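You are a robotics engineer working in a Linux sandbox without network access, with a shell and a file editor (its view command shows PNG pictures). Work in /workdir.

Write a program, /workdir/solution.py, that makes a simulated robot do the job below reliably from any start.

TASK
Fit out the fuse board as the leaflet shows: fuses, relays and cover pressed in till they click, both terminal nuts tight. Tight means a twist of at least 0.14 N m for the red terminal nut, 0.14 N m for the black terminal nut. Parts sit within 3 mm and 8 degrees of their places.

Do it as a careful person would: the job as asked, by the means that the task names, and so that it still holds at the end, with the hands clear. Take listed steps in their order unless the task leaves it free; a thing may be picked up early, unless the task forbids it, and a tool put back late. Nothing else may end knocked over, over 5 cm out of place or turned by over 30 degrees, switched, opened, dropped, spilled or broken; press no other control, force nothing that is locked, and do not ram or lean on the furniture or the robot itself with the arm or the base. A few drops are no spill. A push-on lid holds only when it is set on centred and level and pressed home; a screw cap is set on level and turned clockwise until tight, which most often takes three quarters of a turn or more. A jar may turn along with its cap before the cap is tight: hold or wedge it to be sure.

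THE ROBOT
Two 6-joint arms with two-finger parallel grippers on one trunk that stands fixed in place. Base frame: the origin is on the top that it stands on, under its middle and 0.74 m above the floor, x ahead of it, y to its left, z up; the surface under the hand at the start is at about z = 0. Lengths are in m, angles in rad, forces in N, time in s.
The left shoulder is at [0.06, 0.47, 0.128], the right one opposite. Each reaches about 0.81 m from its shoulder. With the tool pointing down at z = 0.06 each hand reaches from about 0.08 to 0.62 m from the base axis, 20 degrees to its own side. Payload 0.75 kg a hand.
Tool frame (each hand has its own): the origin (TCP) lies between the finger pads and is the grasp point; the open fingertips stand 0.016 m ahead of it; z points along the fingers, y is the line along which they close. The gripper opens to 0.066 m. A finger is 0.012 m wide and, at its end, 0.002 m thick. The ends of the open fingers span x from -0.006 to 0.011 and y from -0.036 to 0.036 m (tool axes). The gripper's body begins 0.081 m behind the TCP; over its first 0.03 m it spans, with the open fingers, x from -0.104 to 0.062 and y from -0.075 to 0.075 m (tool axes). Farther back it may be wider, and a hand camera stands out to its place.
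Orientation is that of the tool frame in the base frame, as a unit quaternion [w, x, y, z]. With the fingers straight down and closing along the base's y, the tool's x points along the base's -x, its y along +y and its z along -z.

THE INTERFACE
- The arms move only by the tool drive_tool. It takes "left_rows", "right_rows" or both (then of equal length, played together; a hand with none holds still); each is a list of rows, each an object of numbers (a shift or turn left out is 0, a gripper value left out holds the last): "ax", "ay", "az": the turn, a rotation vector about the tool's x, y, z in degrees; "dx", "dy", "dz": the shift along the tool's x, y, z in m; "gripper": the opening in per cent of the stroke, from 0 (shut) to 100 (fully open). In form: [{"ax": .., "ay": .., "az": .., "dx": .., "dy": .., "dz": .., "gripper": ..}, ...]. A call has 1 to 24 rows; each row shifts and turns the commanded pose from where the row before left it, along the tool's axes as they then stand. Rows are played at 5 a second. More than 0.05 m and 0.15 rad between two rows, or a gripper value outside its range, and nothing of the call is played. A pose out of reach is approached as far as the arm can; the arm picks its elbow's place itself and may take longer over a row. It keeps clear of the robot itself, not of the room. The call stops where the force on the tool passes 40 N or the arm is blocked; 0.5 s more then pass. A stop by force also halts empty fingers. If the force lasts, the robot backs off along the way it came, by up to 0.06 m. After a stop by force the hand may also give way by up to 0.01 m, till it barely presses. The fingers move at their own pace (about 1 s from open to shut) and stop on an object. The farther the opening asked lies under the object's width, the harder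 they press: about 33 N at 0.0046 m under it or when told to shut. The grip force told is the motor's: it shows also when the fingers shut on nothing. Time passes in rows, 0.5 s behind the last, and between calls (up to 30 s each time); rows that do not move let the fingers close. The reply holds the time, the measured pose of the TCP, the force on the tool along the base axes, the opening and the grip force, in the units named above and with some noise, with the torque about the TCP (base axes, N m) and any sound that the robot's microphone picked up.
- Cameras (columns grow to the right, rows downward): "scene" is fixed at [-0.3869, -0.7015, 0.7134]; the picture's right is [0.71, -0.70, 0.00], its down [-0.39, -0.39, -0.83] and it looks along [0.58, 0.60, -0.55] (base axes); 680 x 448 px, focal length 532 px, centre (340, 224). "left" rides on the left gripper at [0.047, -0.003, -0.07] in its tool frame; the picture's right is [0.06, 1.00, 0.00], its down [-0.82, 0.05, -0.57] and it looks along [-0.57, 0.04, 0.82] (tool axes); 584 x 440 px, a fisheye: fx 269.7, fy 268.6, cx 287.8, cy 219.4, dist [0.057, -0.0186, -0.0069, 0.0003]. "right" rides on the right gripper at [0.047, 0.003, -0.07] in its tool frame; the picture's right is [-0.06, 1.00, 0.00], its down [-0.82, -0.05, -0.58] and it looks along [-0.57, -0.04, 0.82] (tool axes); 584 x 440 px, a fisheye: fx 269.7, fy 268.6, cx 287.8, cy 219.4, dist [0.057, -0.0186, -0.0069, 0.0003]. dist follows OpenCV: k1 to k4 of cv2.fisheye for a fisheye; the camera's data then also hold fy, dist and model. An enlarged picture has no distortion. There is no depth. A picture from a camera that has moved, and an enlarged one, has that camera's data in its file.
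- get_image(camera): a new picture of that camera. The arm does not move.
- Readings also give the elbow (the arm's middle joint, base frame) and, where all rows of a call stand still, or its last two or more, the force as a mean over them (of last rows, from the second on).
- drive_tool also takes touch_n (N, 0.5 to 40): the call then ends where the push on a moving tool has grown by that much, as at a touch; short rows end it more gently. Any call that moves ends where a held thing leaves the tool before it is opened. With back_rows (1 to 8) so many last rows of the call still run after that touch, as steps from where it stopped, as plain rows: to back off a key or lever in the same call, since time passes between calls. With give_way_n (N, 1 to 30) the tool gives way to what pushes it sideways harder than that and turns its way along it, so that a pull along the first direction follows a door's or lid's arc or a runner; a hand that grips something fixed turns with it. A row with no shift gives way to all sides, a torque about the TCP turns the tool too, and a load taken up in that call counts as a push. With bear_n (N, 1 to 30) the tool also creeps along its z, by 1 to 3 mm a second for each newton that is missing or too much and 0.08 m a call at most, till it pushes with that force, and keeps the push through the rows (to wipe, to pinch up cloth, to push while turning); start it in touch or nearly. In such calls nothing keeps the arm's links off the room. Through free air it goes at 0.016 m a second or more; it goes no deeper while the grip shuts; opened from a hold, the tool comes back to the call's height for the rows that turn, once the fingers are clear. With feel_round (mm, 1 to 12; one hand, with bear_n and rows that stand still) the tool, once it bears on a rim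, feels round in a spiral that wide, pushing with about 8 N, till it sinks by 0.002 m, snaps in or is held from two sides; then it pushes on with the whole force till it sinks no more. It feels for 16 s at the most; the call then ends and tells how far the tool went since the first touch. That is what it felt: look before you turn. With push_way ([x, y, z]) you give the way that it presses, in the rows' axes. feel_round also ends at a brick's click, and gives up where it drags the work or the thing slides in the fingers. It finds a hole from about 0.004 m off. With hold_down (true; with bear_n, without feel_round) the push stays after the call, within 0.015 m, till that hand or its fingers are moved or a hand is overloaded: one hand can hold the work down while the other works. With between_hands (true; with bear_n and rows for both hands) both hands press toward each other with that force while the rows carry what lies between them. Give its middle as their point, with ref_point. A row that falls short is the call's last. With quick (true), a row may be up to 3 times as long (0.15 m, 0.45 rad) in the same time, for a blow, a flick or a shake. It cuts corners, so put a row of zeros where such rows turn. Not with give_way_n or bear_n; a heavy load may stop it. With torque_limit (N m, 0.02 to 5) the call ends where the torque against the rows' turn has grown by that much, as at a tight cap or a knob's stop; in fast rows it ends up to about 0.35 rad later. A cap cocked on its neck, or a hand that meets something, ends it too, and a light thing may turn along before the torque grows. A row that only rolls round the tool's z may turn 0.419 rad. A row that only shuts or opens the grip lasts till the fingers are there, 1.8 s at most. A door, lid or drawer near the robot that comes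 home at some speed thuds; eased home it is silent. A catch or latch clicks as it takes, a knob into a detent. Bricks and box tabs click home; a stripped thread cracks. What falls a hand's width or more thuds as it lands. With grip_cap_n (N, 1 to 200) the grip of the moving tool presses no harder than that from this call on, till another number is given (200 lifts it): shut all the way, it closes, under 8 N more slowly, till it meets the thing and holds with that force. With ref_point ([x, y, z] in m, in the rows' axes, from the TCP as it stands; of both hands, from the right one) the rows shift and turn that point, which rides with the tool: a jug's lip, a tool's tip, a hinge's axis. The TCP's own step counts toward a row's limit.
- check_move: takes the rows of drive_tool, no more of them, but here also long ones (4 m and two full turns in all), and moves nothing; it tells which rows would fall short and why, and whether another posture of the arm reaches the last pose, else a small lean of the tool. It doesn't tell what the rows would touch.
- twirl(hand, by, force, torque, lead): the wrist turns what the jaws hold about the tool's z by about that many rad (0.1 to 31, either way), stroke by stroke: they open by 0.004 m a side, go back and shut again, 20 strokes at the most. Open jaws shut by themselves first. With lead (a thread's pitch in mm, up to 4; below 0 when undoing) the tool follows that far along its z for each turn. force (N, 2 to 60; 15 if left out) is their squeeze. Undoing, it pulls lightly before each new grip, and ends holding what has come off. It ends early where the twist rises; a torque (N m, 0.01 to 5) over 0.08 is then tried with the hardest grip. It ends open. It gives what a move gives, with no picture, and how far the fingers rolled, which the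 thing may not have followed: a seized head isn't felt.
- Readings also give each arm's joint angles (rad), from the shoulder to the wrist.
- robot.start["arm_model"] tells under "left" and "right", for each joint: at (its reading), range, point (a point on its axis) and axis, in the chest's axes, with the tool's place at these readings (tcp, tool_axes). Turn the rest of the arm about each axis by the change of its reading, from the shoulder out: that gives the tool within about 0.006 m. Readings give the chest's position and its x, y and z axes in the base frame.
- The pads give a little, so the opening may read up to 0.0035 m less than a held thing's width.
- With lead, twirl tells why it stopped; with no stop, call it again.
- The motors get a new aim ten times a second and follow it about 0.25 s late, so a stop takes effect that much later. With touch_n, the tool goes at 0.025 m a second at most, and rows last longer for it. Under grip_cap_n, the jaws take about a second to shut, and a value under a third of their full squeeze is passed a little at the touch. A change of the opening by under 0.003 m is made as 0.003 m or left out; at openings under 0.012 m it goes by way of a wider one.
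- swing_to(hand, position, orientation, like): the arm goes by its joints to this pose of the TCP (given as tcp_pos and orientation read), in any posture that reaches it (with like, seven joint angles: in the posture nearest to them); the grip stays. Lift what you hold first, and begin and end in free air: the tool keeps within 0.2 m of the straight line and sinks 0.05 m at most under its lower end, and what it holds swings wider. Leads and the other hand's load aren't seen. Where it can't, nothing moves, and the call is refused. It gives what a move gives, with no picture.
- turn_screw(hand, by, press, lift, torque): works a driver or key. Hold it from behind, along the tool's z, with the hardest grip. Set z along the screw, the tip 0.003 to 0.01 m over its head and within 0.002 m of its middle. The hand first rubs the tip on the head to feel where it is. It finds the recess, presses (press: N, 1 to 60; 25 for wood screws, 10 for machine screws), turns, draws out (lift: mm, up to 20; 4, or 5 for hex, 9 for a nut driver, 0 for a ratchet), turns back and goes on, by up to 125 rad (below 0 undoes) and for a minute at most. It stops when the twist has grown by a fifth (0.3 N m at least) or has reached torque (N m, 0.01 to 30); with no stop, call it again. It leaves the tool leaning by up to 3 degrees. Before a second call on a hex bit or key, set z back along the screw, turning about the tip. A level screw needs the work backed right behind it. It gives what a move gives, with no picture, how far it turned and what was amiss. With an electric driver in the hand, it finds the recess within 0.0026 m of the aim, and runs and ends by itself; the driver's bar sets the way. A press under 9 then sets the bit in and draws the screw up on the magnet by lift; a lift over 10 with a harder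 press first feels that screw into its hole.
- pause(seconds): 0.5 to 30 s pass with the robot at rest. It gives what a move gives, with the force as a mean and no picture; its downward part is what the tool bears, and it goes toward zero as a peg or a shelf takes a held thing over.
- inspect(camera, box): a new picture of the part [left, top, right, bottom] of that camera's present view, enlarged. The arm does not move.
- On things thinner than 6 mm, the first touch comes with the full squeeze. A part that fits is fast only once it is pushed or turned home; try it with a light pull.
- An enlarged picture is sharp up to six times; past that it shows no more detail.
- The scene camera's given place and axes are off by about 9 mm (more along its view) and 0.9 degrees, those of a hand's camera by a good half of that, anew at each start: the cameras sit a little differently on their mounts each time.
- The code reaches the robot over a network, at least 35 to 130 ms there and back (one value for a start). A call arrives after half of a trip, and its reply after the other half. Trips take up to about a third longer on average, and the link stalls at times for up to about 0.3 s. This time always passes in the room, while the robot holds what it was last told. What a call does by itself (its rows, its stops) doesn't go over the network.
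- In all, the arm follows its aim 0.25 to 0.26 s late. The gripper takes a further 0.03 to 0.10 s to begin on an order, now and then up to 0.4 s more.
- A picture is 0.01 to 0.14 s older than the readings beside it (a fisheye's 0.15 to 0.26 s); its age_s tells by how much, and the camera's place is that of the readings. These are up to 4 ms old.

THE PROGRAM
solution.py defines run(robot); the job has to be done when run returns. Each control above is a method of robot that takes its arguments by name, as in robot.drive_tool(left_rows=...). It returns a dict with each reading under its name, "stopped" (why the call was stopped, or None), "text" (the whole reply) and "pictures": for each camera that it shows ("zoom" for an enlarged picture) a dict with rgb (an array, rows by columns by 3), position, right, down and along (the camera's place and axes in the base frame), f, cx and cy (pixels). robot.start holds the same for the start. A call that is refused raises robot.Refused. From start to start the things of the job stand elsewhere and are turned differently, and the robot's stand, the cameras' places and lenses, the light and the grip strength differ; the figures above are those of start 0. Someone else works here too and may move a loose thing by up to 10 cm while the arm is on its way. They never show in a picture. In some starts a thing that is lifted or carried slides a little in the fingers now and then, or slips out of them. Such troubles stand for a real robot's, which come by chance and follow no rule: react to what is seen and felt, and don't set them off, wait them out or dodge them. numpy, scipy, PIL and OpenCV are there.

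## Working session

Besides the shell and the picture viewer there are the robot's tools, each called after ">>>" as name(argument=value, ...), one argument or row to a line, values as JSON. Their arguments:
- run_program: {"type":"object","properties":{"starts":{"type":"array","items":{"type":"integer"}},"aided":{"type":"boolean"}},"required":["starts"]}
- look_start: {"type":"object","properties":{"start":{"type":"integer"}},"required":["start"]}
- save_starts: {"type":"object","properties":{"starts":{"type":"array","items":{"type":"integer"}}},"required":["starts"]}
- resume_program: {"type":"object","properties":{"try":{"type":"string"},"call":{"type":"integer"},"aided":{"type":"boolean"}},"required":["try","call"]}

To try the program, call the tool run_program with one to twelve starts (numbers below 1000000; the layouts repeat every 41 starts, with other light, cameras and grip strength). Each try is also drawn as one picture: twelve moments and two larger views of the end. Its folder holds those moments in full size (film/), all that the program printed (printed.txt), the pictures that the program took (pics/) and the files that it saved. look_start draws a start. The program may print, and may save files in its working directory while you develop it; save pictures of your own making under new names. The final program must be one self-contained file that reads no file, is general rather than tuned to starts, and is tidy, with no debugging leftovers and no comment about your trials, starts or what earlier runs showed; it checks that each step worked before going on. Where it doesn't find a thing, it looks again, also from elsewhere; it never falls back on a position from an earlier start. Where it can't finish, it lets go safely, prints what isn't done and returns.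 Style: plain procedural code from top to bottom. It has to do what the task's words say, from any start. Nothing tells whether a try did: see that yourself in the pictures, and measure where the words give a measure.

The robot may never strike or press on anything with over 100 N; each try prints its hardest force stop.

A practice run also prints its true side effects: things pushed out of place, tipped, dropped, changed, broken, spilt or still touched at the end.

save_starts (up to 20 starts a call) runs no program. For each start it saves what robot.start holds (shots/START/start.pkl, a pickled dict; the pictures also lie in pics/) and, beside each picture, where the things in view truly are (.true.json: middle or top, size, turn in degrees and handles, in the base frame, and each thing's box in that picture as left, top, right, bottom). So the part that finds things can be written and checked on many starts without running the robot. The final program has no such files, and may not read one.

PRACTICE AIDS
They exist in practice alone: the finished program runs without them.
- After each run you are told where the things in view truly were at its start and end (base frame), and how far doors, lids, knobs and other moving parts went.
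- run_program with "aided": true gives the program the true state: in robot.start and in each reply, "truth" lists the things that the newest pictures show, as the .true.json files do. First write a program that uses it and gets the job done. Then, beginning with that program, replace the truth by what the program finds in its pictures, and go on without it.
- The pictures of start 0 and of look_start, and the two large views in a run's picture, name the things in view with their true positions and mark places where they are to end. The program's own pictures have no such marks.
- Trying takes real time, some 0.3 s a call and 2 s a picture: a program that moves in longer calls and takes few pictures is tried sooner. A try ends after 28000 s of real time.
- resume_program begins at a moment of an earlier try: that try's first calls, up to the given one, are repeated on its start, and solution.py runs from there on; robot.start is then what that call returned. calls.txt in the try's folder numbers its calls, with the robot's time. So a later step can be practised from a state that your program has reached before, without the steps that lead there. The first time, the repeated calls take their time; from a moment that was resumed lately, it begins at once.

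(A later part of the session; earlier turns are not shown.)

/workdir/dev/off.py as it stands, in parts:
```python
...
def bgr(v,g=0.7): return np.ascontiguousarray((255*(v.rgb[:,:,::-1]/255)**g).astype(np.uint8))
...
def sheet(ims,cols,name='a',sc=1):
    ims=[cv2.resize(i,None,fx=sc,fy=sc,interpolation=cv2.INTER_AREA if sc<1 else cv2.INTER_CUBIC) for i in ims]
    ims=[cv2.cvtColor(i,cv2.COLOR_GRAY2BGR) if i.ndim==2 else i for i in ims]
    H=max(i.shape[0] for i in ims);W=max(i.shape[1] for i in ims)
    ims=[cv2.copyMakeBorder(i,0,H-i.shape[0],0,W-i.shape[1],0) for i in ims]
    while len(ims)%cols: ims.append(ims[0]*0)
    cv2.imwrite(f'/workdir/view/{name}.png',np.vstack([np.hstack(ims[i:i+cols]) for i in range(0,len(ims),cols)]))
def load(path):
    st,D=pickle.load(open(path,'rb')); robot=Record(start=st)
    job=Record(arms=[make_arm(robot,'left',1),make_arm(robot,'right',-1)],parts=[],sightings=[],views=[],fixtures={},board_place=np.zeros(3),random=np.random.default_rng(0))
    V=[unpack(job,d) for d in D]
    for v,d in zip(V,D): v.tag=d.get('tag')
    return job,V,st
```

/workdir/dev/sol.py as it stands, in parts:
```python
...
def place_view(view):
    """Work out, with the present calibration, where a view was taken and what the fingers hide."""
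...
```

```bash
cd /workdir; cat src/p7_plan.py src/p8_hands.py dev/x4.py dev/rec.py dev/mock.py dev/ed.py dev/off.py dev/build.py
```

```text
# ---------------------------------------------------------------- planning a grip
# A grip is the tool's pose in the part's frame.

PAD_END = np.array([4.5, 0, 16.3]) * MM
PAD_POINTS = PAD_END + np.stack(grid(np.linspace(-4, 4, 5), [0], -np.arange(1, 22, 2)), -1) * MM
PAD_PLACES = np.stack(grid(np.arange(-6, 6.1, 1.5), [0], np.arange(-10, 12.1, 1)), -1) * MM
APPROACH = 0.035


def grip_turns(across, leans):
    """Turns of the tool: about the part's z, and then leaning (camera upward at positive angles)."""
    across, leans = grid(np.array(across) * DEG, np.array(leans) * DEG)
    return spin(Z, across) @ spin(Y, np.pi + leans)


def fitting_turns(kind):
    """The turns of the tool with which a kind is put on the board, and what each costs."""
    if kind is FUSE:
        leans = np.arange(36, 55, 3)
        return grip_turns([0, 180], leans), np.tile(np.abs(leans - 45) * 0.1, 2)
    across = {RELAY.name: np.arange(0, 360, 90), NUT.name: np.arange(0, 360, 30), COVER.name: [0, 180]}[kind.name]
    leans = np.array([0] if kind is NUT else [-20, -10, 0, 10, 20, 30])
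    return grip_turns(across, leans), np.tile(np.abs(leans - 3) * 0.05, len(across))


def any_turns(kind):
    turns = grip_turns(np.arange(0, 360, 30 if kind is NUT else 90), np.arange(-180, 180, 10))
    return turns, np.zeros(len(turns))


def held_width(kind, grip):
    return 2 * (kind.half[0] if kind is NUT else np.abs(grip[:3, 1]) @ kind.half)


def posture_cost(joints):
    return 0.15 / np.maximum(joint_room(joints), 1e-3)


def best_grip(kind, turn, start, goal, obstacles):
    """Where the pads go best for one turn of the tool: cost, grip and opening."""
    grips = turn @ shift(*(PAD_PLACES - PAD_END).T)
    pads = carry(grips, PAD_POINTS)
    touching = (np.abs(pads) < kind.half - 0.7 * MM).all(2)
    count = touching.sum(1)
    middle = (pads * touching[..., None]).sum(1) / np.maximum(count, 1)[:, None]
    costs = 40 / np.maximum(count, 1) + length(middle[:, :2]) * (0.8 if kind is NUT else 0.3) / MM
    grips, costs, width = grips[count >= 7], costs[count >= 7], held_width(kind, turn)
    best = np.inf, None, None
    for spare, extra in ((0.012, 0), (0.006, 1)):
        closing = np.vstack([finger_spheres(width + gap)[:80] for gap in (0, spare)])
        coming = finger_spheres(width + spare) - [0, 0, 0.012, 0]
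        at_start, at_goal = np.vstack([closing, coming]), finger_spheres(width + 0.005)
        room = np.minimum(gaps(carry(start @ grips, at_start[:, :3]), at_start[:, 3], obstacles, -2 * MM),
                          gaps(carry(goal @ grips, at_goal[:, :3]), at_goal[:, 3], obstacles, -2 * MM) - MM)
        lowest = np.minimum(*(carry(pose @ grips, closing[:, :3])[..., 2].min(1) for pose in (start, goal)))
        total = np.where((room > 0.5 * MM) & (lowest > 1.1 * MM), costs + extra + 0.8 * np.maximum(3 - room / MM, 0), np.inf)
        if len(total) and total.min() < best[0]:
            best = total.min(), grips[total.argmin()], width + spare
    return best


def plan_move(job, part, start, goals, turns, turn_costs):
    """The best arm, grip and goal for taking a part from one pose to one of some others, or None."""
    kind, options = part.kind, []
    for arm in job.arms:
        at_start = solve_joints(arm, start @ turns @ shift(z=-0.012))
        for goal in goals:
            at_goal = solve_joints(arm, goal @ turns @ shift(z=-0.012))
            costs = turn_costs + posture_cost(at_start) + posture_cost(at_goal) + 0.1 * effort(at_start, at_goal)
            costs += 2 * np.maximum((start @ turns)[:, 2, 2] + 0.75, 0) + 2 * np.maximum((goal @ turns)[:, 2, 2] + 0.75, 0)
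            usable = (costs < 12) & ((start @ turns)[:, 2, 2] < -0.4) & ((goal @ turns)[:, 2, 2] < -0.4)
            options += [(costs[index], arm, goal, turns[index]) for index in np.flatnonzero(usable)]
    around = {arm.name: obstacles_for(job, arm, part, planning=True) for arm in job.arms}
    best = Record(cost=np.inf)
    for cost, arm, goal, turn in sorted(options, key=lambda option: option[0]):
        if cost + 1.2 > best.cost:
            break
        obstacles = around[arm.name] + [obstacle(pose, leg) for pose in (start, goal) for leg in kind.solids[1:] if kind is COVER]
        more, grip, opening = best_grip(kind, turn, start, goal, obstacles)
        if cost + more < best.cost:
            pick, place = start @ grip, goal @ grip
            joints = solve_joints(arm, np.array([pick, pick @ shift(z=-APPROACH), shift(z=0.04) @ pick, place, shift(z=0.05) @ place]))
            if joint_room(joints).min() > 0.03 and clearance(arm, joints, opening, obstacles, fingers=False).min() > 0.005:
                best = Record(cost=cost + more, arm=arm, part=part, grip=grip, opening=opening, goal=goal)
    return best if np.isfinite(best.cost) else None


def seats(job, part):
    return job.board @ shift(*np.array(part.seat) * MM) @ spin(Z, np.arange(0, 360, 30 if part.kind is NUT else 180) * DEG)


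def plan_fitting(job, part, start):
    return plan_move(job, part, start, seats(job, part), *fitting_turns(part.kind))


def plan_setting_down(job, part):
    """A move to a free place on the table from which the part can be fitted, or at least be reached by both arms."""
    kind = part.kind
    spots = np.stack(grid(np.arange(0.1, 0.5, 0.025), np.arange(-0.35, 0.45, 0.025), [0.045]), -1)
    radius = length(kind.skin[:, :2]).max() + 0.03
    ring = np.c_[np.vstack([circle(0, 0, radius), circle(0, 0, radius / 2, 8)]), np.full(32, -0.04)]
    room = gaps(spots[:, None] + ring, 0, obstacles_for(job, job.arms[0], part, planning=True), -1)
    spots = spots[room > 0][np.argsort(length(spots[room > 0] - part.pose[:3, 3]))]
    turns, costs = fitting_turns(kind)
    places = []
    for spot in spots:
        for place in shift(*spot[:2]) @ spin(Z, np.arange(0, 360, 30) * DEG) @ kind.rest:
            places.append(place)
    places = np.array(places)
    ease = np.full(len(places), np.inf)
    for arm in job.arms:
        at_seat = np.min([posture_cost(solve_joints(arm, seat @ turns)) for seat in seats(job, part)], 0)
        ease = np.minimum(ease, (posture_cost(solve_joints(arm, places[:, None] @ turns)) + at_seat + costs).min(1))
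    ease += 3 * length(places[:, :3, 3] - part.pose[:3, 3]) + job.random.uniform(0, 0.6, len(places))
    for place in places[np.argsort(ease)[:40]]:
        if plan_fitting(job, part, place):
            plan = plan_move(job, part, part.pose, [place, place @ spin(Z, np.pi)], *any_turns(kind))
            if plan:
                return plan
    return None


# ---------------------------------------------------------------- handling a part

def refit(job, view, part, guesses, spread, reach):
    """Measure a part in one view, starting from some guesses at its pose."""
    shot = view, -likeness(balanced(job, view), part.colour)[0], view.free
    fits = [fit_edges(part.kind.model, guess, [shot], [5, 4, 3, 2, 2, 1.5], spread, 0.06)
            for guess in search_edges(part.kind.model, guesses, shot, reach)]
    return max(fits, key=lambda fit: fit.matched * fit.share, default=None)


def measure_in_hand(job, arm, view):
    """Find how the held part sits between the fingers."""
    tool, closing = tool_pose(arm, view.joints), np.abs(arm.in_hand[1, :3])
    spread = np.r_[0.01 + 0.15 * closing, 0.004 - 0.0035 * closing]
    turns = from_twist(np.outer(np.array([0, -8, 8]) * DEG, np.r_[closing, 0, 0, 0]))
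    fit = refit(job, view, arm.held, tool @ arm.in_hand @ turns, spread, 10)
    if fit is None or fit.share < 0.5:
        raise Setback("it is not seen in the fingers")
    arm.in_hand = inverse(tool) @ fit.pose
    return fit


def pick_up(job, plan):
    arm, part = plan.arm, plan.part
    use(job, arm)
    travel(job, arm, solve_joints(arm, part.pose @ plan.grip @ shift(z=-APPROACH)), plan.opening)
    fit = refit(job, look(arm), part, [part.pose], np.r_[[0.04] * 3, [0.003] * 3], 24)
    if fit is None or fit.share < 0.5:
        raise Setback("it is not where it was")
    part.pose = fit.pose
    glide(arm, part.pose @ plan.grip @ shift(z=-0.004))
    glide(arm, part.pose @ plan.grip, tolerance=0.8 * MM)
    grip = inverse(part.pose) @ tool_pose(arm)
    set_fingers(arm, 0)
    if abs(arm.width + MM - held_width(part.kind, plan.grip)) > 3.5 * MM:
        raise Setback("the fingers did not get it")
    arm.held, arm.in_hand = part, inverse(plan.grip) @ shift(*(plan.grip - grip)[:3, 3] * (1 - np.abs(plan.grip[:3, 1])))
    glide(arm, shift(z=0.04) @ tool_pose(arm))


def let_go(arm):
    arm.held.pose, arm.held = tool_pose(arm) @ arm.in_hand, None
    set_fingers(arm, arm.width + 0.007)
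    glide(arm, shift(z=0.04) @ tool_pose(arm))


def set_down(job, plan):
    arm = plan.arm
    travel(job, arm, solve_joints(arm, shift(z=0.025) @ plan.goal @ inverse(arm.in_hand)))
    measure_in_hand(job, arm, look(arm))
    glide(arm, shift(z=0.004) @ plan.goal @ inverse(arm.in_hand))
    glide(arm, shift(z=-0.0005) @ plan.goal @ inverse(arm.in_hand))
    let_go(arm)


def line_up(job, arm, seat):
    """Hold the part just above its seat, as the camera sees both. Returns the seat's pose."""
    kind, on_board = arm.held.kind, inverse(job.board) @ seat
    travel(job, arm, solve_joints(arm, shift(z=kind.entry + 0.022) @ seat @ inverse(arm.in_hand)))
    for height in (0.005, 0.002):
        view = look(arm)
        measure_in_hand(job, arm, view)
        fit = fit_board(job, view)
        if fit is not None:
            seat = fit.pose @ on_board
        glide(arm, shift(z=kind.entry + height) @ seat @ inverse(arm.in_hand), tolerance=None if height > 0.003 else 0.6 * MM)
    return seat


def height_over(arm, seat):
    return (inverse(seat) @ tool_pose(arm) @ arm.in_hand)[2, 3]


def press(arm, goal, forces):
    """Move to a pose and push down there, with each force in turn, until something clicks."""
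    path = straight(arm, goal, step=0.003)
    aims = led_aims(arm, path)
    for force in forces:
        lead = push_lead(arm, path[-1], np.array([0, 0, -force]))
        done = drive(arm, aims + [path[-1] + arm.trail + lead] * 2, pace=0.25)
        aims = []
        if "click" in arm.heard or not done:
            break
    return "click" in arm.heard


def ease_off(arm):
    drive(arm, [arm.joints + arm.trail], pace=0.4)
import os,sys; sys.path.insert(0,'/workdir/dev')
_look=look; _V=[]
def look(arm):
    v=_look(arm); _V.append(dict(pack(v),tag=sys._getframe(1).f_code.co_name,errors=arm.errors.copy(),held=arm.held and arm.held.colour,in_hand=arm.in_hand)); return v
def tw(p): return to_twist(p)*np.repeat([57.3,1000],3)
def run(robot):
    robot=Rec(robot)
    job=Record(arms=[make_arm(robot,'left',1),make_arm(robot,'right',-1)],sightings=[],random=np.random.default_rng(0),board_place=np.zeros(3),leaflet_found=False,
       parts=[Record(colour=c,kind=k,seat=s,pose=None,fitted=False,scale=1,sureness=0,views=[None]) for c,k,s in STEPS])
    try:
        views=survey(job); print('survey',len(views),robot.t,job.board_place)
        del job.fixtures['unseen']
        search(job,job.parts,views); print('search',len(_V),robot.t)
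        for p in job.parts: print(p.colour,p.kind.name,None if p.pose is None else p.pose[:3,3]*1000,p.sureness)
        for part in job.parts[:4]:
          for attempt in range(3):
            examine(job,part); print('exam',part.colour,part.pose[:3,3]*1000,part.sureness,robot.t)
            t0=_tm.time(); plan=plan_fitting(job,part,part.pose); direct=plan is not None
            if not direct: plan=plan_setting_down(job,part)
            print('plan',direct,plan.arm.name,plan.cost,tw(plan.grip),plan.opening,_tm.time()-t0)
            arm=plan.arm; pick_up(job,plan); print('picked',arm.width,tw(arm.in_hand))
            if not direct: set_down(job,plan); continue
            seat=line_up(job,arm,plan.goal); print('lined',tw(arm.in_hand),tw(inverse(seat)@tool_pose(arm)@arm.in_hand),tw(inverse(plan.goal)@seat))
            goal=seat@inverse(arm.in_hand)
            for h in (0.01,0.007,0.003,0):
                glide(arm,shift(z=h)@goal); print(' down',h,tw(inverse(seat)@tool_pose(arm)@arm.in_hand),arm.force,'click' in arm.heard)
            for f in (6,12,18,24,30):
                c=press(arm,goal,[f]) if f==6 else drive(arm,[solve_joints(arm,goal)+arm.trail+push_lead(arm,arm.joints,np.array([0,0,-f]))]*2,pace=.25) and 'click' in arm.heard
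                print(' press',f,tw(inverse(seat)@tool_pose(arm)@arm.in_hand),arm.force,arm.stopped,c)
                if c: print(arm.heard[-200:]); break
            look(arm); ease_off(arm); let_go(arm); part.fitted=True; part.pose=seat; look(arm)
            break
    finally:
        _pk.dump((dict(robot.start),_V),open('views.pkl','wb'))
import pickle as _pk, time as _tm
class Rec:
    """dev: logs every call and reply"""
    def __init__(s,robot): s._r=robot; s.start=robot.start; s.log=[]; s.Refused=robot.Refused; s.t=0
    def __getattr__(s,n):
        f=getattr(s._r,n)
        def g(**kw):
            r=f(**kw); s.log.append((n,kw,r)); s.t=r.get('t',s.t); return r
        return g
np.set_printoptions(precision=2,suppress=True,linewidth=200)
def pack(v): return dict(arm=v.arm.name,joints=v.joints,width=v.width,lens=v.lens,rgb=v.rgb.astype(np.uint8))
"""Offline stand-in for the robot: ideal motion, box renderer, no contact. mock.py START [tail]"""
import os; os.environ['OMP_NUM_THREADS']='1'; os.environ['OPENBLAS_NUM_THREADS']='1'
import sys,pickle,time,json; sys.path.insert(0,'/workdir/dev')
import numpy as np, cv2
from truth import things
G={'__name__':'sol'}; exec(compile(open('/workdir/solution.py').read(),'solution.py','exec'),G); globals().update({k:v for k,v in G.items() if k not in('__name__','sys','os')})
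RGB=dict(red=(1,.28,.26),orange=(1.15,.55,.2),yellow=(1.14,.97,.15),green=(.28,.75,.36),blue=(.27,.48,1),cream=(1.05,1.01,.89),black=(.3,.3,.3),clear=(.7,.78,.8))
class Mock:
    class Refused(Exception): pass
    def __init__(s,S):
        s.start=pickle.load(open(f'/workdir/shots/{S}/start.pkl','rb')); s.t=0; s.r=np.random.default_rng(S); s.n=0; s.np=0
        s.A={n:make_arm(s,n,sd) for n,sd in (('left',1),('right',-1))}
        for a in s.A.values(): a.pose=tool_pose(a); a.hold=None
        s.board=pickle.load(open('/tmp/boards.pkl','rb'))[S]; s.P=[]; s.leaf=on_table(0.62,0,-90*DEG)@LEAFLET_SHEET
        for t in things(S):
            c=np.array(t['centre']); nm=t['name']
            if nm=='leaflet': s.leaf=on_table(c[0],c[1],t['yaw']*DEG)@LEAFLET_SHEET; continue
            K=COVER if 'cover' in nm else {'fuse':FUSE,'relay':RELAY,'nut':NUT}[nm.split()[-1]]
            mid=(K.skin.min(0)+K.skin.max(0))/2
            R=spin(Z,t['yaw']*DEG+(np.pi*s.r.integers(2) if t['tilt']==90 else 0))@spin(Y,t['tilt']*DEG)
            if K is FUSE and t['tilt']==90 and c[2]>0.013: R=R@spin(Z,np.pi/2)
            s.P.append(Record(kind=K,colour='clear' if K is COVER else nm.split()[0],pose=shift(*c)@R@shift(*-mid)))
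        pic=s.start['pictures']['left']; s.lens=make_view(s.A['left'],pic).lens
        s.rays=sight_rays(s.lens,np.stack(np.meshgrid(np.arange(584.),np.arange(440.)),-1)).astype(np.float32)
    def reply(s,text=''):
        d=dict(t=s.t,stopped=None,text=text,pictures={})
        for n,a in s.A.items():
            x,y,z,w=Rotation.from_matrix(a.pose[:3,:3]).as_quat()
            d.update({n+'_orientation':[w,x,y,z],n+'_tcp_pos':a.pose[:3,3],n+'_grip_width':a.width,n+'_wrist_force':[0,0,0],n+'_wrist_torque':[0,0,0]})
        return d
    def drive_tool(s,left_rows=None,right_rows=None,**kw):
        a=s.A['left' if left_rows else 'right']; rows=left_rows or right_rows; text=''; s.n+=1; assert len(rows)<=24
        for r in rows:
            tw=np.array([r.get(k,0) for k in('ax','ay','az','dx','dy','dz')])*np.repeat([DEG,1],3); assert length(tw[:3])<=.42 and length(tw[3:])<=.05
            a.cmd=getattr(a,'cmd',a.pose)@from_twist(tw); a.pose=a.cmd; s.t+=.2
            if 'gripper' in r:
                w=r['gripper']/100*STROKE
                if a.hold and w>a.width+1e-3:
                    p=a.hold[0]; a.hold=None
                    if p.pose[2,3]<p.kind.rest[2,3]+0.004: p.pose[2,3]=p.kind.rest[2,3]
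                if not a.hold:
                    for p in s.P:
                        h=inverse(a.pose)@p.pose; wd=held_width(p.kind,inverse(h))
                        if w<wd<=a.width+1e-3 and length(h[:3,3]-[.0045,0,.012])<.02:
                            h[1,3]=0; a.hold=p,h; w=wd-.001
                    a.width=w
            if a.hold:
                p,h=a.hold; q=inverse(s.board)@a.pose@h
                for c,k,seat in STEPS:
                    if k is p.kind and length(q[:2,3]-np.array(seat[:2])*MM)<.006 and q[2,3]<seat[2]*MM-.0003:
                        a.pose=shift(z=seat[2]*MM-q[2,3])@a.pose; text='click' if q[2,3]<seat[2]*MM-.01 else text
                p.pose=a.pose@h
        s.t+=.5; return s.reply(text)
    def pause(s,seconds): s.t+=seconds; return s.reply()
    def twirl(s,hand,**kw):
        a=s.A[hand]; s.t+=10
        for p in s.P:
            if p.kind is NUT and length(p.pose[:2,3]-a.pose[:2,3])<.012 and abs(p.pose[2,3]-a.pose[2,3])<.03:
                dz=[st for c,k,st in STEPS if k is NUT][0][2]*MM-p.pose[2,3]; p.pose[2,3]+=dz; a.pose=a.cmd=shift(z=dz)@a.pose
        a.hold=None; a.width=.032; return s.reply('the twist rose to 0.3 N m')
    def get_image(s,camera):
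        a=s.A[camera]; C=a.pose@a.mount; s.np+=1; o=C[:3,3]; d=s.rays@C[:3,:3].T.astype(np.float32)
        depth=np.where(d[...,2]<0,-o[2]/np.minimum(d[...,2],-1e-6),9).astype(np.float32); im=np.ones((440,584,3),np.float32)*np.where(depth<3,1,.7)[...,None].astype(np.float32)
        def solid(pose,b,col):
            q=carry(inverse(C)@pose,box_corners(b))
            if (unit(q)[:,2]<.1).any(): return
            u=project(s.lens,q); m=3+int(np.ptp(u,axis=0).max()*.15); lo=np.maximum(u.min(0).astype(int)-m,0); hi=np.maximum(u.max(0).astype(int)+m,0); c=np.s_[lo[1]:hi[1],lo[0]:hi[0]]
            I=inverse(pose); oo=I[:3,:3]@o+I[:3,3]; dd=d[c]@I[:3,:3].T+1e-9
            if dd.size==0: return
            t=(b[:,None,None]-oo)/dd; near=t.min(0); t0=near.max(-1); hit=(t0<t.max(0).min(-1))&(t0<depth[c])
            depth[c][hit]=t0[hit]; im[c][hit]=(.65+.35*np.abs(pose[2,:3]))[near.argmax(-1)[hit]][:,None]*col
        for b in BOARD_SOLIDS: solid(s.board,b,(.3,.3,.3))
        for b in RACK_SOLIDS: solid(s.board,b,RGB['cream'])
        for p in s.P:
            b=p.kind.solids[0].copy()
            if p.kind is NUT:
                for k in range(6): solid(p.pose@spin(Z,k*30*DEG),box(0,0,11.6,3.2,-5,5),RGB[p.colour])
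            else: solid(p.pose,b-np.array([[-1],[1]])*.0003,(.45,.45,.45) if p.kind is COVER else RGB[p.colour])
            for b in p.kind.solids[1:]: solid(p.pose,b,(1.35,1.35,1.35) if p.kind is FUSE else (.7,.5,.15) if p.kind is RELAY else RGB[p.colour])
        rgb=np.clip(cv2.GaussianBlur(im,(0,0),.7)*170+s.r.normal(0,2,im.shape),0,255).astype(np.uint8)
        pic=dict(s.start['pictures'][camera],rgb=rgb,position=o,right=C[:3,0],down=C[:3,1],along=C[:3,2]); s.last=rgb
        return dict(pictures={camera:pic})
def patch(M):
    def sight_board(job,view):
        job.board=M.board; job.board_place=np.zeros(3); job.fixtures['board']=M.board,BOARD_SOLIDS+RACK_SOLIDS; job.sightings.append(Record(arm=view.arm,of_board=True))
    def find_leaflet(job,views): job.fixtures['leaflet'],job.leaflet_found=(M.leaf,[LEAFLET_SOLID]),True
    G.update(sight_board=sight_board,find_leaflet=find_leaflet,fit_board=lambda job,view,wide=False:Record(pose=M.board,share=1,matched=500),add_sighting=lambda *a:None,calibrate=lambda job:None)
if __name__=='__main__':
    os.makedirs('/tmp/mock',exist_ok=True); os.chdir('/tmp/mock')
    for S in map(int,sys.argv[1:]):
        M=Mock(S); patch(M); t0=time.time()
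        try: G['run'](M)
        finally: cv2.imwrite('/workdir/view/m.png',M.last[...,::-1]) if hasattr(M,'last') else 0
        ok=sum(any(p.kind is k and p.colour==c and length((inverse(M.board)@p.pose)[:3,3]-np.array(seat)*MM)<.003 for p in M.P) for c,k,seat in STEPS)
        print('== start',S,'seated',ok,'calls',M.n,'pics',M.np,'t %.0f real %.0f'%(M.t,time.time()-t0),flush=True)
def sub(f,a,b,n=1):
    f='/workdir/src/'+f; s=open(f).read(); assert s.count(a)==n,(f,a,s.count(a)); open(f,'w').write(s.replace(a,b))
def func(f,name,new):
    """replace top-level def name (up to the next top-level statement)"""
    import re
    f='/workdir/src/'+f; s=open(f).read(); m=re.search(r'^def %s\(.*?(?=^\S|\Z)'%name,s,re.S|re.M); assert m,(f,name)
    tail='\n\n\n' if m.end()<len(s) else '\n'
    open(f,'w').write(s[:m.start()]+(new.strip('\n')+tail if new.strip() else '')+s[m.end():])
def app(f,t): open('/workdir/src/'+f,'a').write(t)
import os; os.environ['OMP_NUM_THREADS']='1'; os.environ['OPENBLAS_NUM_THREADS']='1'
import sys; sys.path.insert(0,'/workdir/dev')
import pickle,time,glob
import sol
from sol import *
np.set_printoptions(precision=2,suppress=True,linewidth=200)
def unpack(job,d):
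    arm=job.arms[d['arm']=='right']; rgb=d['rgb'].astype(np.float32)
    v=Record(arm=arm,joints=d['joints'],width=d['width'],lens=d['lens'],rgb=rgb,grey=blur(np.log(rgb.mean(2)+12),0.7)); place_view(v); return v
def bgr(v,g=0.7): return np.ascontiguousarray((255*(v.rgb[:,:,::-1]/255)**g).astype(np.uint8))
def dots(im,px,col=(0,255,0),r=0.7,sc=1,o=(0,0)):
    for u in px:
        if np.isfinite(u).all() and abs(u).max()<3000: cv2.circle(im,tuple(int(c) for c in ((u-o+.5)*sc-.5)*16),int(r*16),col,-1,16,4)
    return im
def sheet(ims,cols,name='a',sc=1):
    ims=[cv2.resize(i,None,fx=sc,fy=sc,interpolation=cv2.INTER_AREA if sc<1 else cv2.INTER_CUBIC) for i in ims]
    ims=[cv2.cvtColor(i,cv2.COLOR_GRAY2BGR) if i.ndim==2 else i for i in ims]
    H=max(i.shape[0] for i in ims);W=max(i.shape[1] for i in ims)
    ims=[cv2.copyMakeBorder(i,0,H-i.shape[0],0,W-i.shape[1],0) for i in ims]
    while len(ims)%cols: ims.append(ims[0]*0)
    cv2.imwrite(f'/workdir/view/{name}.png',np.vstack([np.hstack(ims[i:i+cols]) for i in range(0,len(ims),cols)]))
def load(path):
    st,D=pickle.load(open(path,'rb')); robot=Record(start=st)
    job=Record(arms=[make_arm(robot,'left',1),make_arm(robot,'right',-1)],parts=[],sightings=[],views=[],fixtures={},board_place=np.zeros(3),random=np.random.default_rng(0))
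    V=[unpack(job,d) for d in D]
    for v,d in zip(V,D): v.tag=d.get('tag')
    return job,V,st
import glob,sys,os
# build.py [tail.py]: solution.py = src/p*.py (+ a dev tail); also dev/sol.py without the tail
src=''.join(open(f).read() for f in sorted(glob.glob('/workdir/src/p*.py')))
open('/workdir/dev/sol.py','w').write(src)
if len(sys.argv)>1 and sys.argv[1]=='lib': sys.exit()
tail=''.join('\n\n'+open('/workdir/dev/'+f).read() for f in sys.argv[1:])
open('/workdir/solution.py','w').write(src+tail); print(len((src+tail).splitlines()),'lines')
```

```bash
cd /workdir; python3 dev/build.py rec.py x4.py; ls start0/pics; ls shots/2
```

```text
1446 lines
000_left.json
000_left.png
000_right.json
000_right.png
000_scene.json
000_scene.png
pics
start.pkl
```

View /workdir/start0/pics/000_scene.png

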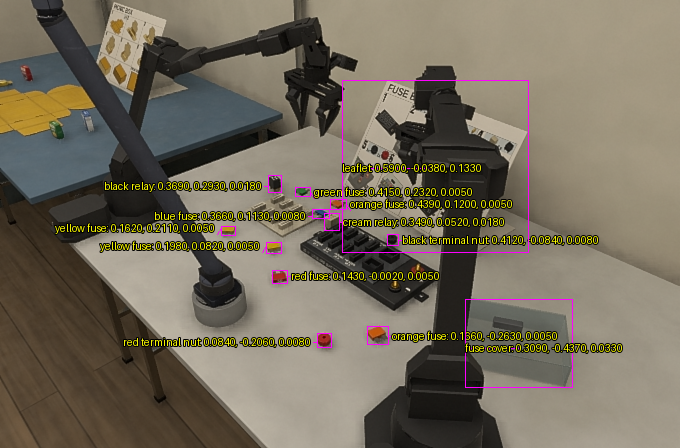

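>>> run_program(
  starts=[2],
)

```text
start 2: the program ran to its end; ended at 831 s after 303 calls; force stops 3, the hardest at 44 N; side effects: none; picture: runs/017_start2/film.png
truly, at the start (base frame, m): blue fuse middle [0.428, 0.028, 0.005], turned -107.0 degrees; red fuse middle [0.081, 0.185, 0.005], turned -2.0 degrees; orange fuse middle [0.176, 0.08, 0.005], turned 170.0 degrees; green fuse middle [0.394, 0.171, 0.005], turned 35.0 degrees; yellow fuse middle [0.24, 0.312, 0.007], turned -69.0 degrees; green fuse middle [0.125, -0.007, 0.005], turned -37.0 degrees; yellow fuse middle [0.435, 0.158, 0.005], turned 99.0 degrees; orange fuse middle [0.493, 0.338, 0.005], turned 21.0 degrees; black relay middle [0.18, 0.254, 0.018], turned 135.0 degrees; cream relay middle [0.332, 0.374, 0.018], turned 4.0 degrees; red terminal nut middle [0.154, -0.154, 0.008], turned 97.0 degrees; black terminal nut middle [0.212, -0.12, 0.008], turned 136.0 degrees; fuse cover middle [0.385, -0.37, 0.033], turned -24.0 degrees; leaflet middle [0.567, 0.01, 0.133], turned -91.0 degrees
truly, at the end (base frame, m): blue fuse middle [0.324, 0.042, 0.043], turned 94.0 degrees; red fuse middle [0.334, 0.032, 0.043], turned -90.0 degrees; orange fuse middle [0.334, -0.01, 0.043], turned -89.0 degrees; green fuse middle [0.394, 0.171, 0.005], turned 35.0 degrees; yellow fuse middle [0.24, 0.312, 0.007], turned -69.0 degrees; green fuse middle [0.334, -0.043, 0.043], turned 90.0 degrees; yellow fuse middle [0.435, 0.158, 0.005], turned 99.0 degrees; orange fuse middle [0.493, 0.338, 0.005], turned 21.0 degrees; black relay middle [0.18, 0.254, 0.018], turned 135.0 degrees; cream relay middle [0.332, 0.374, 0.018], turned 4.0 degrees; red terminal nut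 middle [0.154, -0.154, 0.008], turned 97.0 degrees; black terminal nut middle [0.212, -0.12, 0.008], turned 136.0 degrees; fuse cover middle [0.385, -0.37, 0.033], turned -24.0 degrees; leaflet middle [0.567, 0.01, 0.133], turned -91.0 degrees
0.0408 3.0001425743103027
picked 0.0279 [-127.29    0.   -127.29    8.98    0.     15.12]
exam orange [152.03 100.23   4.28] 0.12771447728452986 685.4
plan True left 6.978871041715929 [  -0.   -135.01   -0.     16.12    0.      9.76] 0.0408 1.22255277633667
picked 0.0279 [  0.   135.01   0.     4.11   0.    18.51]
lined [  0.53 134.65  -1.69   6.94   0.73  11.37] [ 0.01  0.78  0.03 -1.38  0.28 18.56] [ 0.17 -0.06 -0.02 -0.48 -0.7   1.1 ]
 down 0.01 [-0.19  0.66  0.46 -2.76  0.13 18.24] [-8.  11.5 14.9] False
 down 0.007 [-0.38  1.28  0.07 -4.26  0.36 18.03] [-4.6  7.3 18.9] False
 down 0.003 [-0.77  1.49 -0.06 -5.04  0.57 17.41] [-5.9  6.4 22.7] False
 down 0 [-1.02  1.64 -0.31 -5.27  0.79 17.04] [-7.6  7.9 25.6] False
 press 6 [-1.39  1.46 -0.78 -4.92  1.44 16.31] [-5.6  2.2 29.7] None False
 press 12 [-1.05  0.68 -0.58 -3.71  2.84  9.86] [-2.2 -1.7 31.6] None False
 press 18 [-1.07  0.86 -0.67 -3.74  2.83  9.69] [-1.7 -3.6 35.3] None False
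 press 24 [-0.99  0.69 -0.44 -3.54  2.65  8.59] [ 0.7 -4.9 38.7] None False
 press 30 [ 0.29 -0.36  0.52  2.2   1.89 -0.31] [-1.3  1.5  1.3] stopped in row 2 (left hand): the force on the tool passed its limit at 44 N (the readings are from after the stop); the commanded pose is now the measured one False
exam green [117.08  -4.02   3.82] 0.1555022541773975 732.3
plan False right 3.672035735418902 [  0.    90.01   0.   -14.3    0.     9.  ] 0.0408 3.3903040885925293
picked 0.0279 [ -0.   -90.01  -0.     9.13   0.    14.46]
exam green [99.57  0.41  2.63] 0.1366340667527566 783.4
plan True right 8.715498135804904 [  -0.   -126.01   -0.     17.38    0.      8.92] 0.0408 1.225322961807251
picked 0.0277 [  0.   126.01   0.     3.58   0.    19.02]
lined [ -0.51 122.56   0.94   5.97  -0.33  17.03] [-0.14  0.16  0.05 -0.27 -0.32 14.65] [-0.05  0.06  0.22  0.84  0.08 -0.2 ]
 down 0.01 [ 0.21  0.24  0.24 -0.69 -0.18 12.8 ] [ 0.8 -2.4  2.8] False
 down 0.007 [ 0.08  0.44  0.05 -0.63 -0.31  9.92] [-2.5 -5.4  6.3] False
 down 0.003 [ 0.22  0.45 -0.02 -1.05 -0.1   8.36] [-3.2 -7.2  8.9] False
 down 0 [-0.3   0.46 -0.28 -2.05  0.1   3.53] [-4.1 -3.1  8. ] False
 press 6 [-0.06  0.64 -0.13 -2.18  0.04  3.29] [-0.6 -2.2 16.1] None False
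 press 12 [ 0.02  0.64  0.01 -2.17 -0.1   3.19] [-2.4 -2.2 21.7] None False
 press 18 [-0.06  0.64 -0.13 -1.98  0.13  2.9 ] [-3.7 -1.5 25.1] None False
 press 24 [ 0.1   0.29 -0.22 -2.04  0.12  1.82] [ 0.   1.6 29.1] None False
 press 30 [ 0.21  0.18 -0.19 -1.52  0.12  1.2 ] [ 0.6  2.7 32.3] None False
```

```bash
cd /workdir; cat runs/017_start2/printed.txt | cut -c1-220; ls runs/017_start2 runs/017_start2/pics | head -30; tail -5 runs/017_start2/calls.txt | cut -c1-300
```

```text
survey 10 44.6 [ 0.31 -0.05 -1.57]
search 36 475.9
blue fuse [428.17  32.96   5.19] 0.09501163350220182
red fuse [ 84.9  185.01   5.19] 0.13853937494842714
orange fuse [180.4   78.23   5.11] 0.13131086925438118
green fuse [118.24  -4.3    6.77] 0.15986924139335987
yellow fuse [434.29 151.14   5.06] 0.09393919377072608
green fuse [387.89 166.85   6.19] 0.05690814531038678
yellow fuse [236.05 318.2    7.56] 0.08599220497612844
orange fuse [498.   340.5    4.36] 0.1104135770161698
cream relay [331.15 373.82  19.93] 0.1698014015020286
black relay [179.42 253.98  19.78] 0.15845878635272836
black terminal nut [ 211.51 -120.6     6.86] 0.19715480301109378
red terminal nut [ 151.36 -154.32    9.88] 0.21562917034962675
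clear cover None 0
exam blue [428.7   31.96   2.84] 0.08311364733327832 482.5
plan False left 5.089881463973911 [  0.   100.01   0.   -14.49   0.    11.69] 0.0408 4.572134733200073
picked 0.0279 [  -0.   -100.01   -0.      9.44    0.     16.04]
exam blue [427.66  22.46   3.41] 0.11010672843259059 515.0
plan True left 7.4181350031990485 [160.39  -0.    81.72 -16.64   0.     6.53] 0.0408 0.5098800659179688
picked 0.0279 [-160.39    0.    -81.72    4.3     0.     17.37]
lined [156.58   0.56  88.26   2.78  -0.03  17.2 ] [-0.01  0.11  0.06  0.23  0.37 15.21] [-0.02 -0.24 -0.14  1.32  1.06  2.26]
 down 0.01 [ 0.22 -0.13 -0.12  0.14 -0.43 11.62] [-1.3  1.4  2.9] False
 down 0.007 [ 0.16 -0.33  0.3   0.3   0.6  10.96] [-2.8  3.6  5.2] False
 down 0.003 [ 0.12 -1.    0.09  1.06  0.42 10.57] [-5.5  9.  10.4] False
 down 0 [ 0.26 -1.31 -0.03  1.94  0.71 10.66] [-9.4 13.3 19.6] False
 press 6 [ 0.7  -1.27  0.02  3.1   0.56 10.31] [-6.1 10.6 27.1] None False
 press 12 [ 0.74 -1.22 -0.05  3.08  0.55 10.09] [-7.6  8.7 32.8] None False
 press 18 [ 0.9  -1.16 -0.15  3.16  0.56  9.97] [-5.6  7.2 37.9] None False
 press 24 [ 0.87 -1.04 -0.26  3.    0.27 10.11] [-1.7  3.6  1.8] stopped in row 2 (left hand): the force on the tool passed its limit at 40 N (the readings are from after the stop); the commanded pose is now the measured
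 press 30 [ 1.05 -1.09 -0.25  3.04  0.26  9.86] [-2.6  3.5  2.3] stopped in row 7 (left hand): the force on the tool passed its limit at 40 N (the readings are from after the stop); the commanded pose is now the measured
exam red [ 84.78 184.1    3.88] 0.14460995387572217 560.8
plan True left 7.46220714551407 [  -0.   -135.01   -0.     16.12    0.      9.76] 0.0408 0.5709881782531738
picked 0.0279 [  0.   135.01   0.     4.86   0.    18.41]
lined [  0.08 158.07   0.26   6.56  -0.57  18.67] [ 0.13 -0.04 -0.07 -0.02 -1.12 14.64] [ 0.05 -0.04 -0.03 -0.94 -0.77  0.56]
 down 0.01 [-0.02 -0.17 -0.02  0.17  1.48 10.42] [-0.6  0.9 -0.8] False
 down 0.007 [-0.12  0.34  0.13  0.17 -0.71  9.5 ] [-2.9  2.9 -0.2] False
 down 0.003 [-0.03 -0.21  0.16  0.91  0.7   3.29] [-0.8  1.4 -0.5] False
 down 0 [ 0.09  0.43 -0.3  -1.18  0.66  2.01] [-3.8  4.5  1.6] False
 press 6 [-0.16  0.03 -0.16 -1.3   0.75  1.73] [-4.1  4.4  5.5] None False
 press 12 [-0.16  0.03 -0.17 -1.3   0.75  1.63] [-2.7  1.8 15.1] None False
 press 18 [-0.07  0.11 -0.18 -1.31  0.7   1.52] [ 4.  -3.1 21.9] None False
 press 24 [-0.07  0.11 -0.18 -1.31  0.7   1.52] [ 1.5 -0.9 26.5] None False
 press 30 [-0.07  0.11 -0.19 -1.22  0.61  1.32] [ 3.  -3.9 34. ] None False
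exam orange [180.07  77.51   3.3 ] 0.1187173599787337 610.3
plan False left 3.4941867510335243 [ -0.   -90.01  -0.    14.3    0.    -4.5 ] 0.0408 5.729832649230957
picked 0.0279 [ 0.   90.01  0.    5.16  0.   14.69]
exam orange [151.09  75.     2.11] 0.1323607667943876 649.4
plan False left 4.974968786290365 [127.29  -0.   127.29 -15.3    0.    -9.  ] 0.0408 3.0001425743103027
picked 0.0279 [-127.29    0.   -127.29    8.98    0.     15.12]
exam orange [152.03 100.23   4.28] 0.12771447728452986 685.4
plan True left 6.978871041715929 [  -0.   -135.01   -0.     16.12    0.      9.76] 0.0408 1.22255277633667
picked 0.0279 [  0.   135.01   0.     4.11   0.    18.51]
lined [  0.53 134.65  -1.69   6.94   0.73  11.37] [ 0.01  0.78  0.03 -1.38  0.28 18.56] [ 0.17 -0.06 -0.02 -0.48 -0.7   1.1 ]
 down 0.01 [-0.19  0.66  0.46 -2.76  0.13 18.24] [-8.  11.5 14.9] False
 down 0.007 [-0.38  1.28  0.07 -4.26  0.36 18.03] [-4.6  7.3 18.9] False
 down 0.003 [-0.77  1.49 -0.06 -5.04  0.57 17.41] [-5.9  6.4 22.7] False
 down 0 [-1.02  1.64 -0.31 -5.27  0.79 17.04] [-7.6  7.9 25.6] False
 press 6 [-1.39  1.46 -0.78 -4.92  1.44 16.31] [-5.6  2.2 29.7] None False
 press 12 [-1.05  0.68 -0.58 -3.71  2.84  9.86] [-2.2 -1.7 31.6] None False
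 press 18 [-1.07  0.86 -0.67 -3.74  2.83  9.69] [-1.7 -3.6 35.3] None False
 press 24 [-0.99  0.69 -0.44 -3.54  2.65  8.59] [ 0.7 -4.9 38.7] None False
 press 30 [ 0.29 -0.36  0.52  2.2   1.89 -0.31] [-1.3  1.5  1.3] stopped in row 2 (left hand): the force on the tool passed its limit at 44 N (the readings are from after the stop); the commanded pose is now the measured
exam green [117.08  -4.02   3.82] 0.1555022541773975 732.3
plan False right 3.672035735418902 [  0.    90.01   0.   -14.3    0.     9.  ] 0.0408 3.3903040885925293
picked 0.0279 [ -0.   -90.01  -0.     9.13   0.    14.46]
exam green [99.57  0.41  2.63] 0.1366340667527566 783.4
plan True right 8.715498135804904 [  -0.   -126.01   -0.     17.38    0.      8.92] 0.0408 1.225322961807251
picked 0.0277 [  0.   126.01   0.     3.58   0.    19.02]
lined [ -0.51 122.56   0.94   5.97  -0.33  17.03] [-0.14  0.16  0.05 -0.27 -0.32 14.65] [-0.05  0.06  0.22  0.84  0.08 -0.2 ]
 down 0.01 [ 0.21  0.24  0.24 -0.69 -0.18 12.8 ] [ 0.8 -2.4  2.8] False
 down 0.007 [ 0.08  0.44  0.05 -0.63 -0.31  9.92] [-2.5 -5.4  6.3] False
 down 0.003 [ 0.22  0.45 -0.02 -1.05 -0.1   8.36] [-3.2 -7.2  8.9] False
 down 0 [-0.3   0.46 -0.28 -2.05  0.1   3.53] [-4.1 -3.1  8. ] False
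 press 6 [-0.06  0.64 -0.13 -2.18  0.04  3.29] [-0.6 -2.2 16.1] None False
 press 12 [ 0.02  0.64  0.01 -2.17 -0.1   3.19] [-2.4 -2.2 21.7] None False
 press 18 [-0.06  0.64 -0.13 -1.98  0.13  2.9 ] [-3.7 -1.5 25.1] None False
 press 24 [ 0.1   0.29 -0.22 -2.04  0.12  1.82] [ 0.   1.6 29.1] None False
 press 30 [ 0.21  0.18 -0.19 -1.52  0.12  1.2 ] [ 0.6  2.7 32.3] None False
runs/017_start2:
calls.txt
film
film.png
pics
printed.txt
solution.py
views.pkl

runs/017_start2/pics:
000_left.json
000_left.png
000_right.json
000_right.png
000_scene.json
000_scene.png
004_left.json
004_left.png
006_left.json
006_left.png
009_left.json
009_left.png
012_left.json
012_left.png
014_left.json
014_left.png
018_right.json
018_right.png
021_right.json
021_right.png
299 826.5 s get_image
300 827.6 s drive_tool
301 828.6 s drive_tool
302 830.5 s drive_tool
303 830.6 s get_image
```

View /workdir/runs/017_start2/film.png

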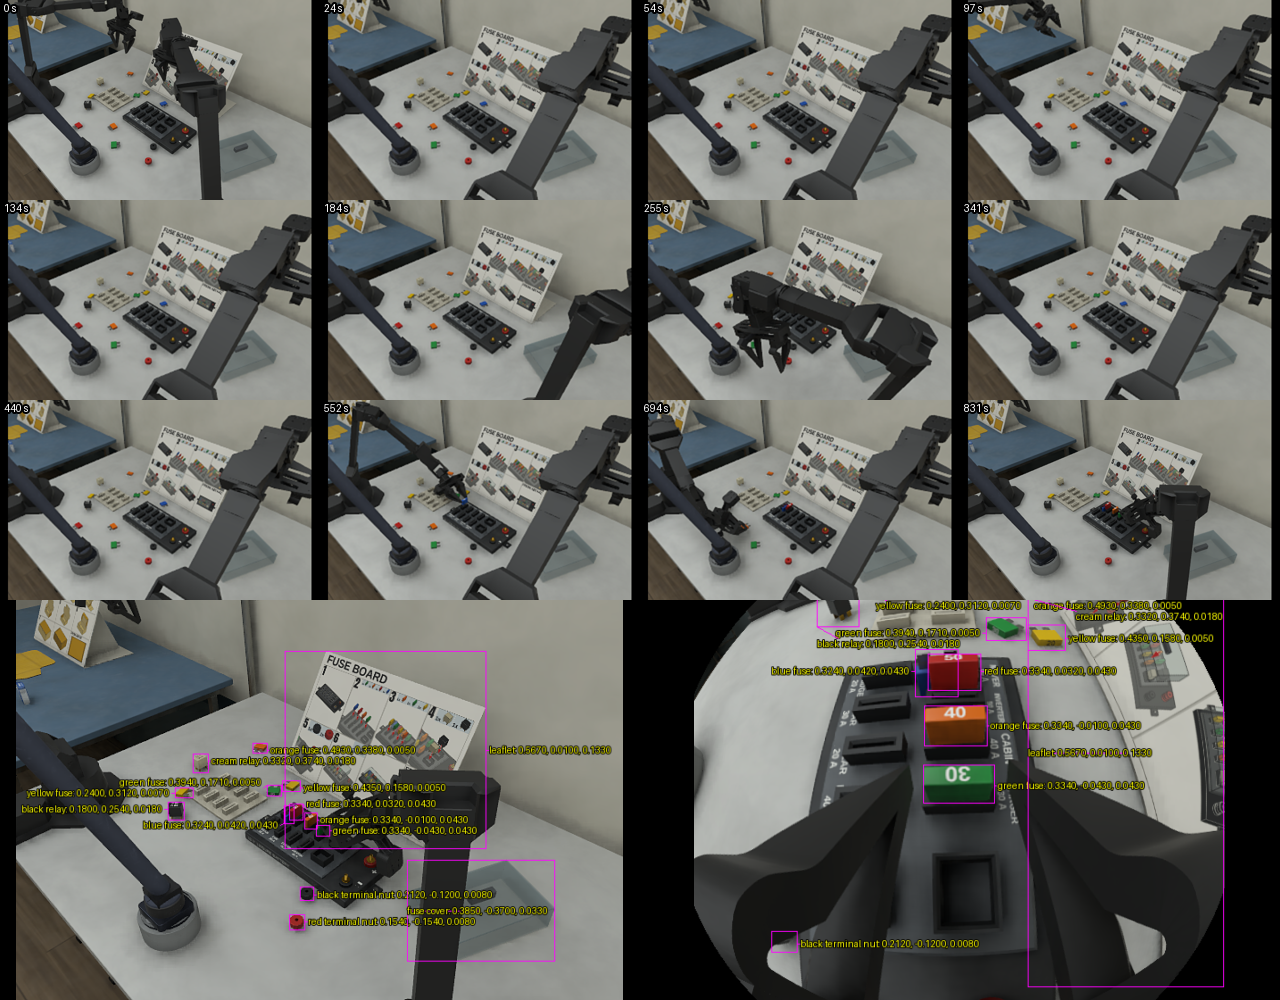

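```bash
cd /workdir; cat > dev/t14.py <<'E'
from off import *
run=sys.argv[1]; st,D=pickle.load(open(f'/workdir/runs/{run}/views.pkl','rb'))
job,V,st=load(f'/workdir/runs/{run}/views.pkl')
for i,d in enumerate(D):
    if d['tag']!='glance': print(i,d['tag'],d['arm'],d['held'],round(d['width'],4))
idx=list(map(int,sys.argv[2:]))
ims=[]
for i in idx:
    v,d=V[i],D[i]; v.arm.errors=d['errors']; place_view(v)
    im=cv2.resize(bgr(v)[130:400,150:450],None,fx=1.5,fy=1.5,interpolation=cv2.INTER_CUBIC)
    cv2.putText(im,str(i),(5,20),0,.7,(0,255,255),2)
    ims.append(im)
if ims: sheet(ims,4)
E
cd dev; python3 t14.py 017_start2
```

```text
38 pick_up left None 0.0409
39 set_down left blue 0.0279
42 pick_up left None 0.0409
43 line_up left blue 0.0279
44 line_up left blue 0.0279
45 run left blue 0.0279
46 run left None 0.035
49 pick_up left None 0.0409
50 line_up left red 0.0279
51 line_up left red 0.0279
52 run left red 0.0279
53 run left None 0.035
56 pick_up left None 0.0409
57 set_down left orange 0.0279
60 pick_up left None 0.0409
61 set_down left orange 0.0279
64 pick_up left None 0.0409
65 line_up left orange 0.0279
66 line_up left orange 0.0279
67 run left orange 0.0279
68 run left None 0.035
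71 pick_up right None 0.0409
72 set_down right green 0.0279
75 pick_up right None 0.0409
76 line_up right green 0.0277
77 line_up right green 0.0277
78 run right green 0.0277
79 run right None 0.0348
```

```bash
cd /workdir/dev; python3 t14.py 017_start2 42 43 44 45 49 50 51 52 64 65 66 67 >/dev/null
```

```text
(no output)
```

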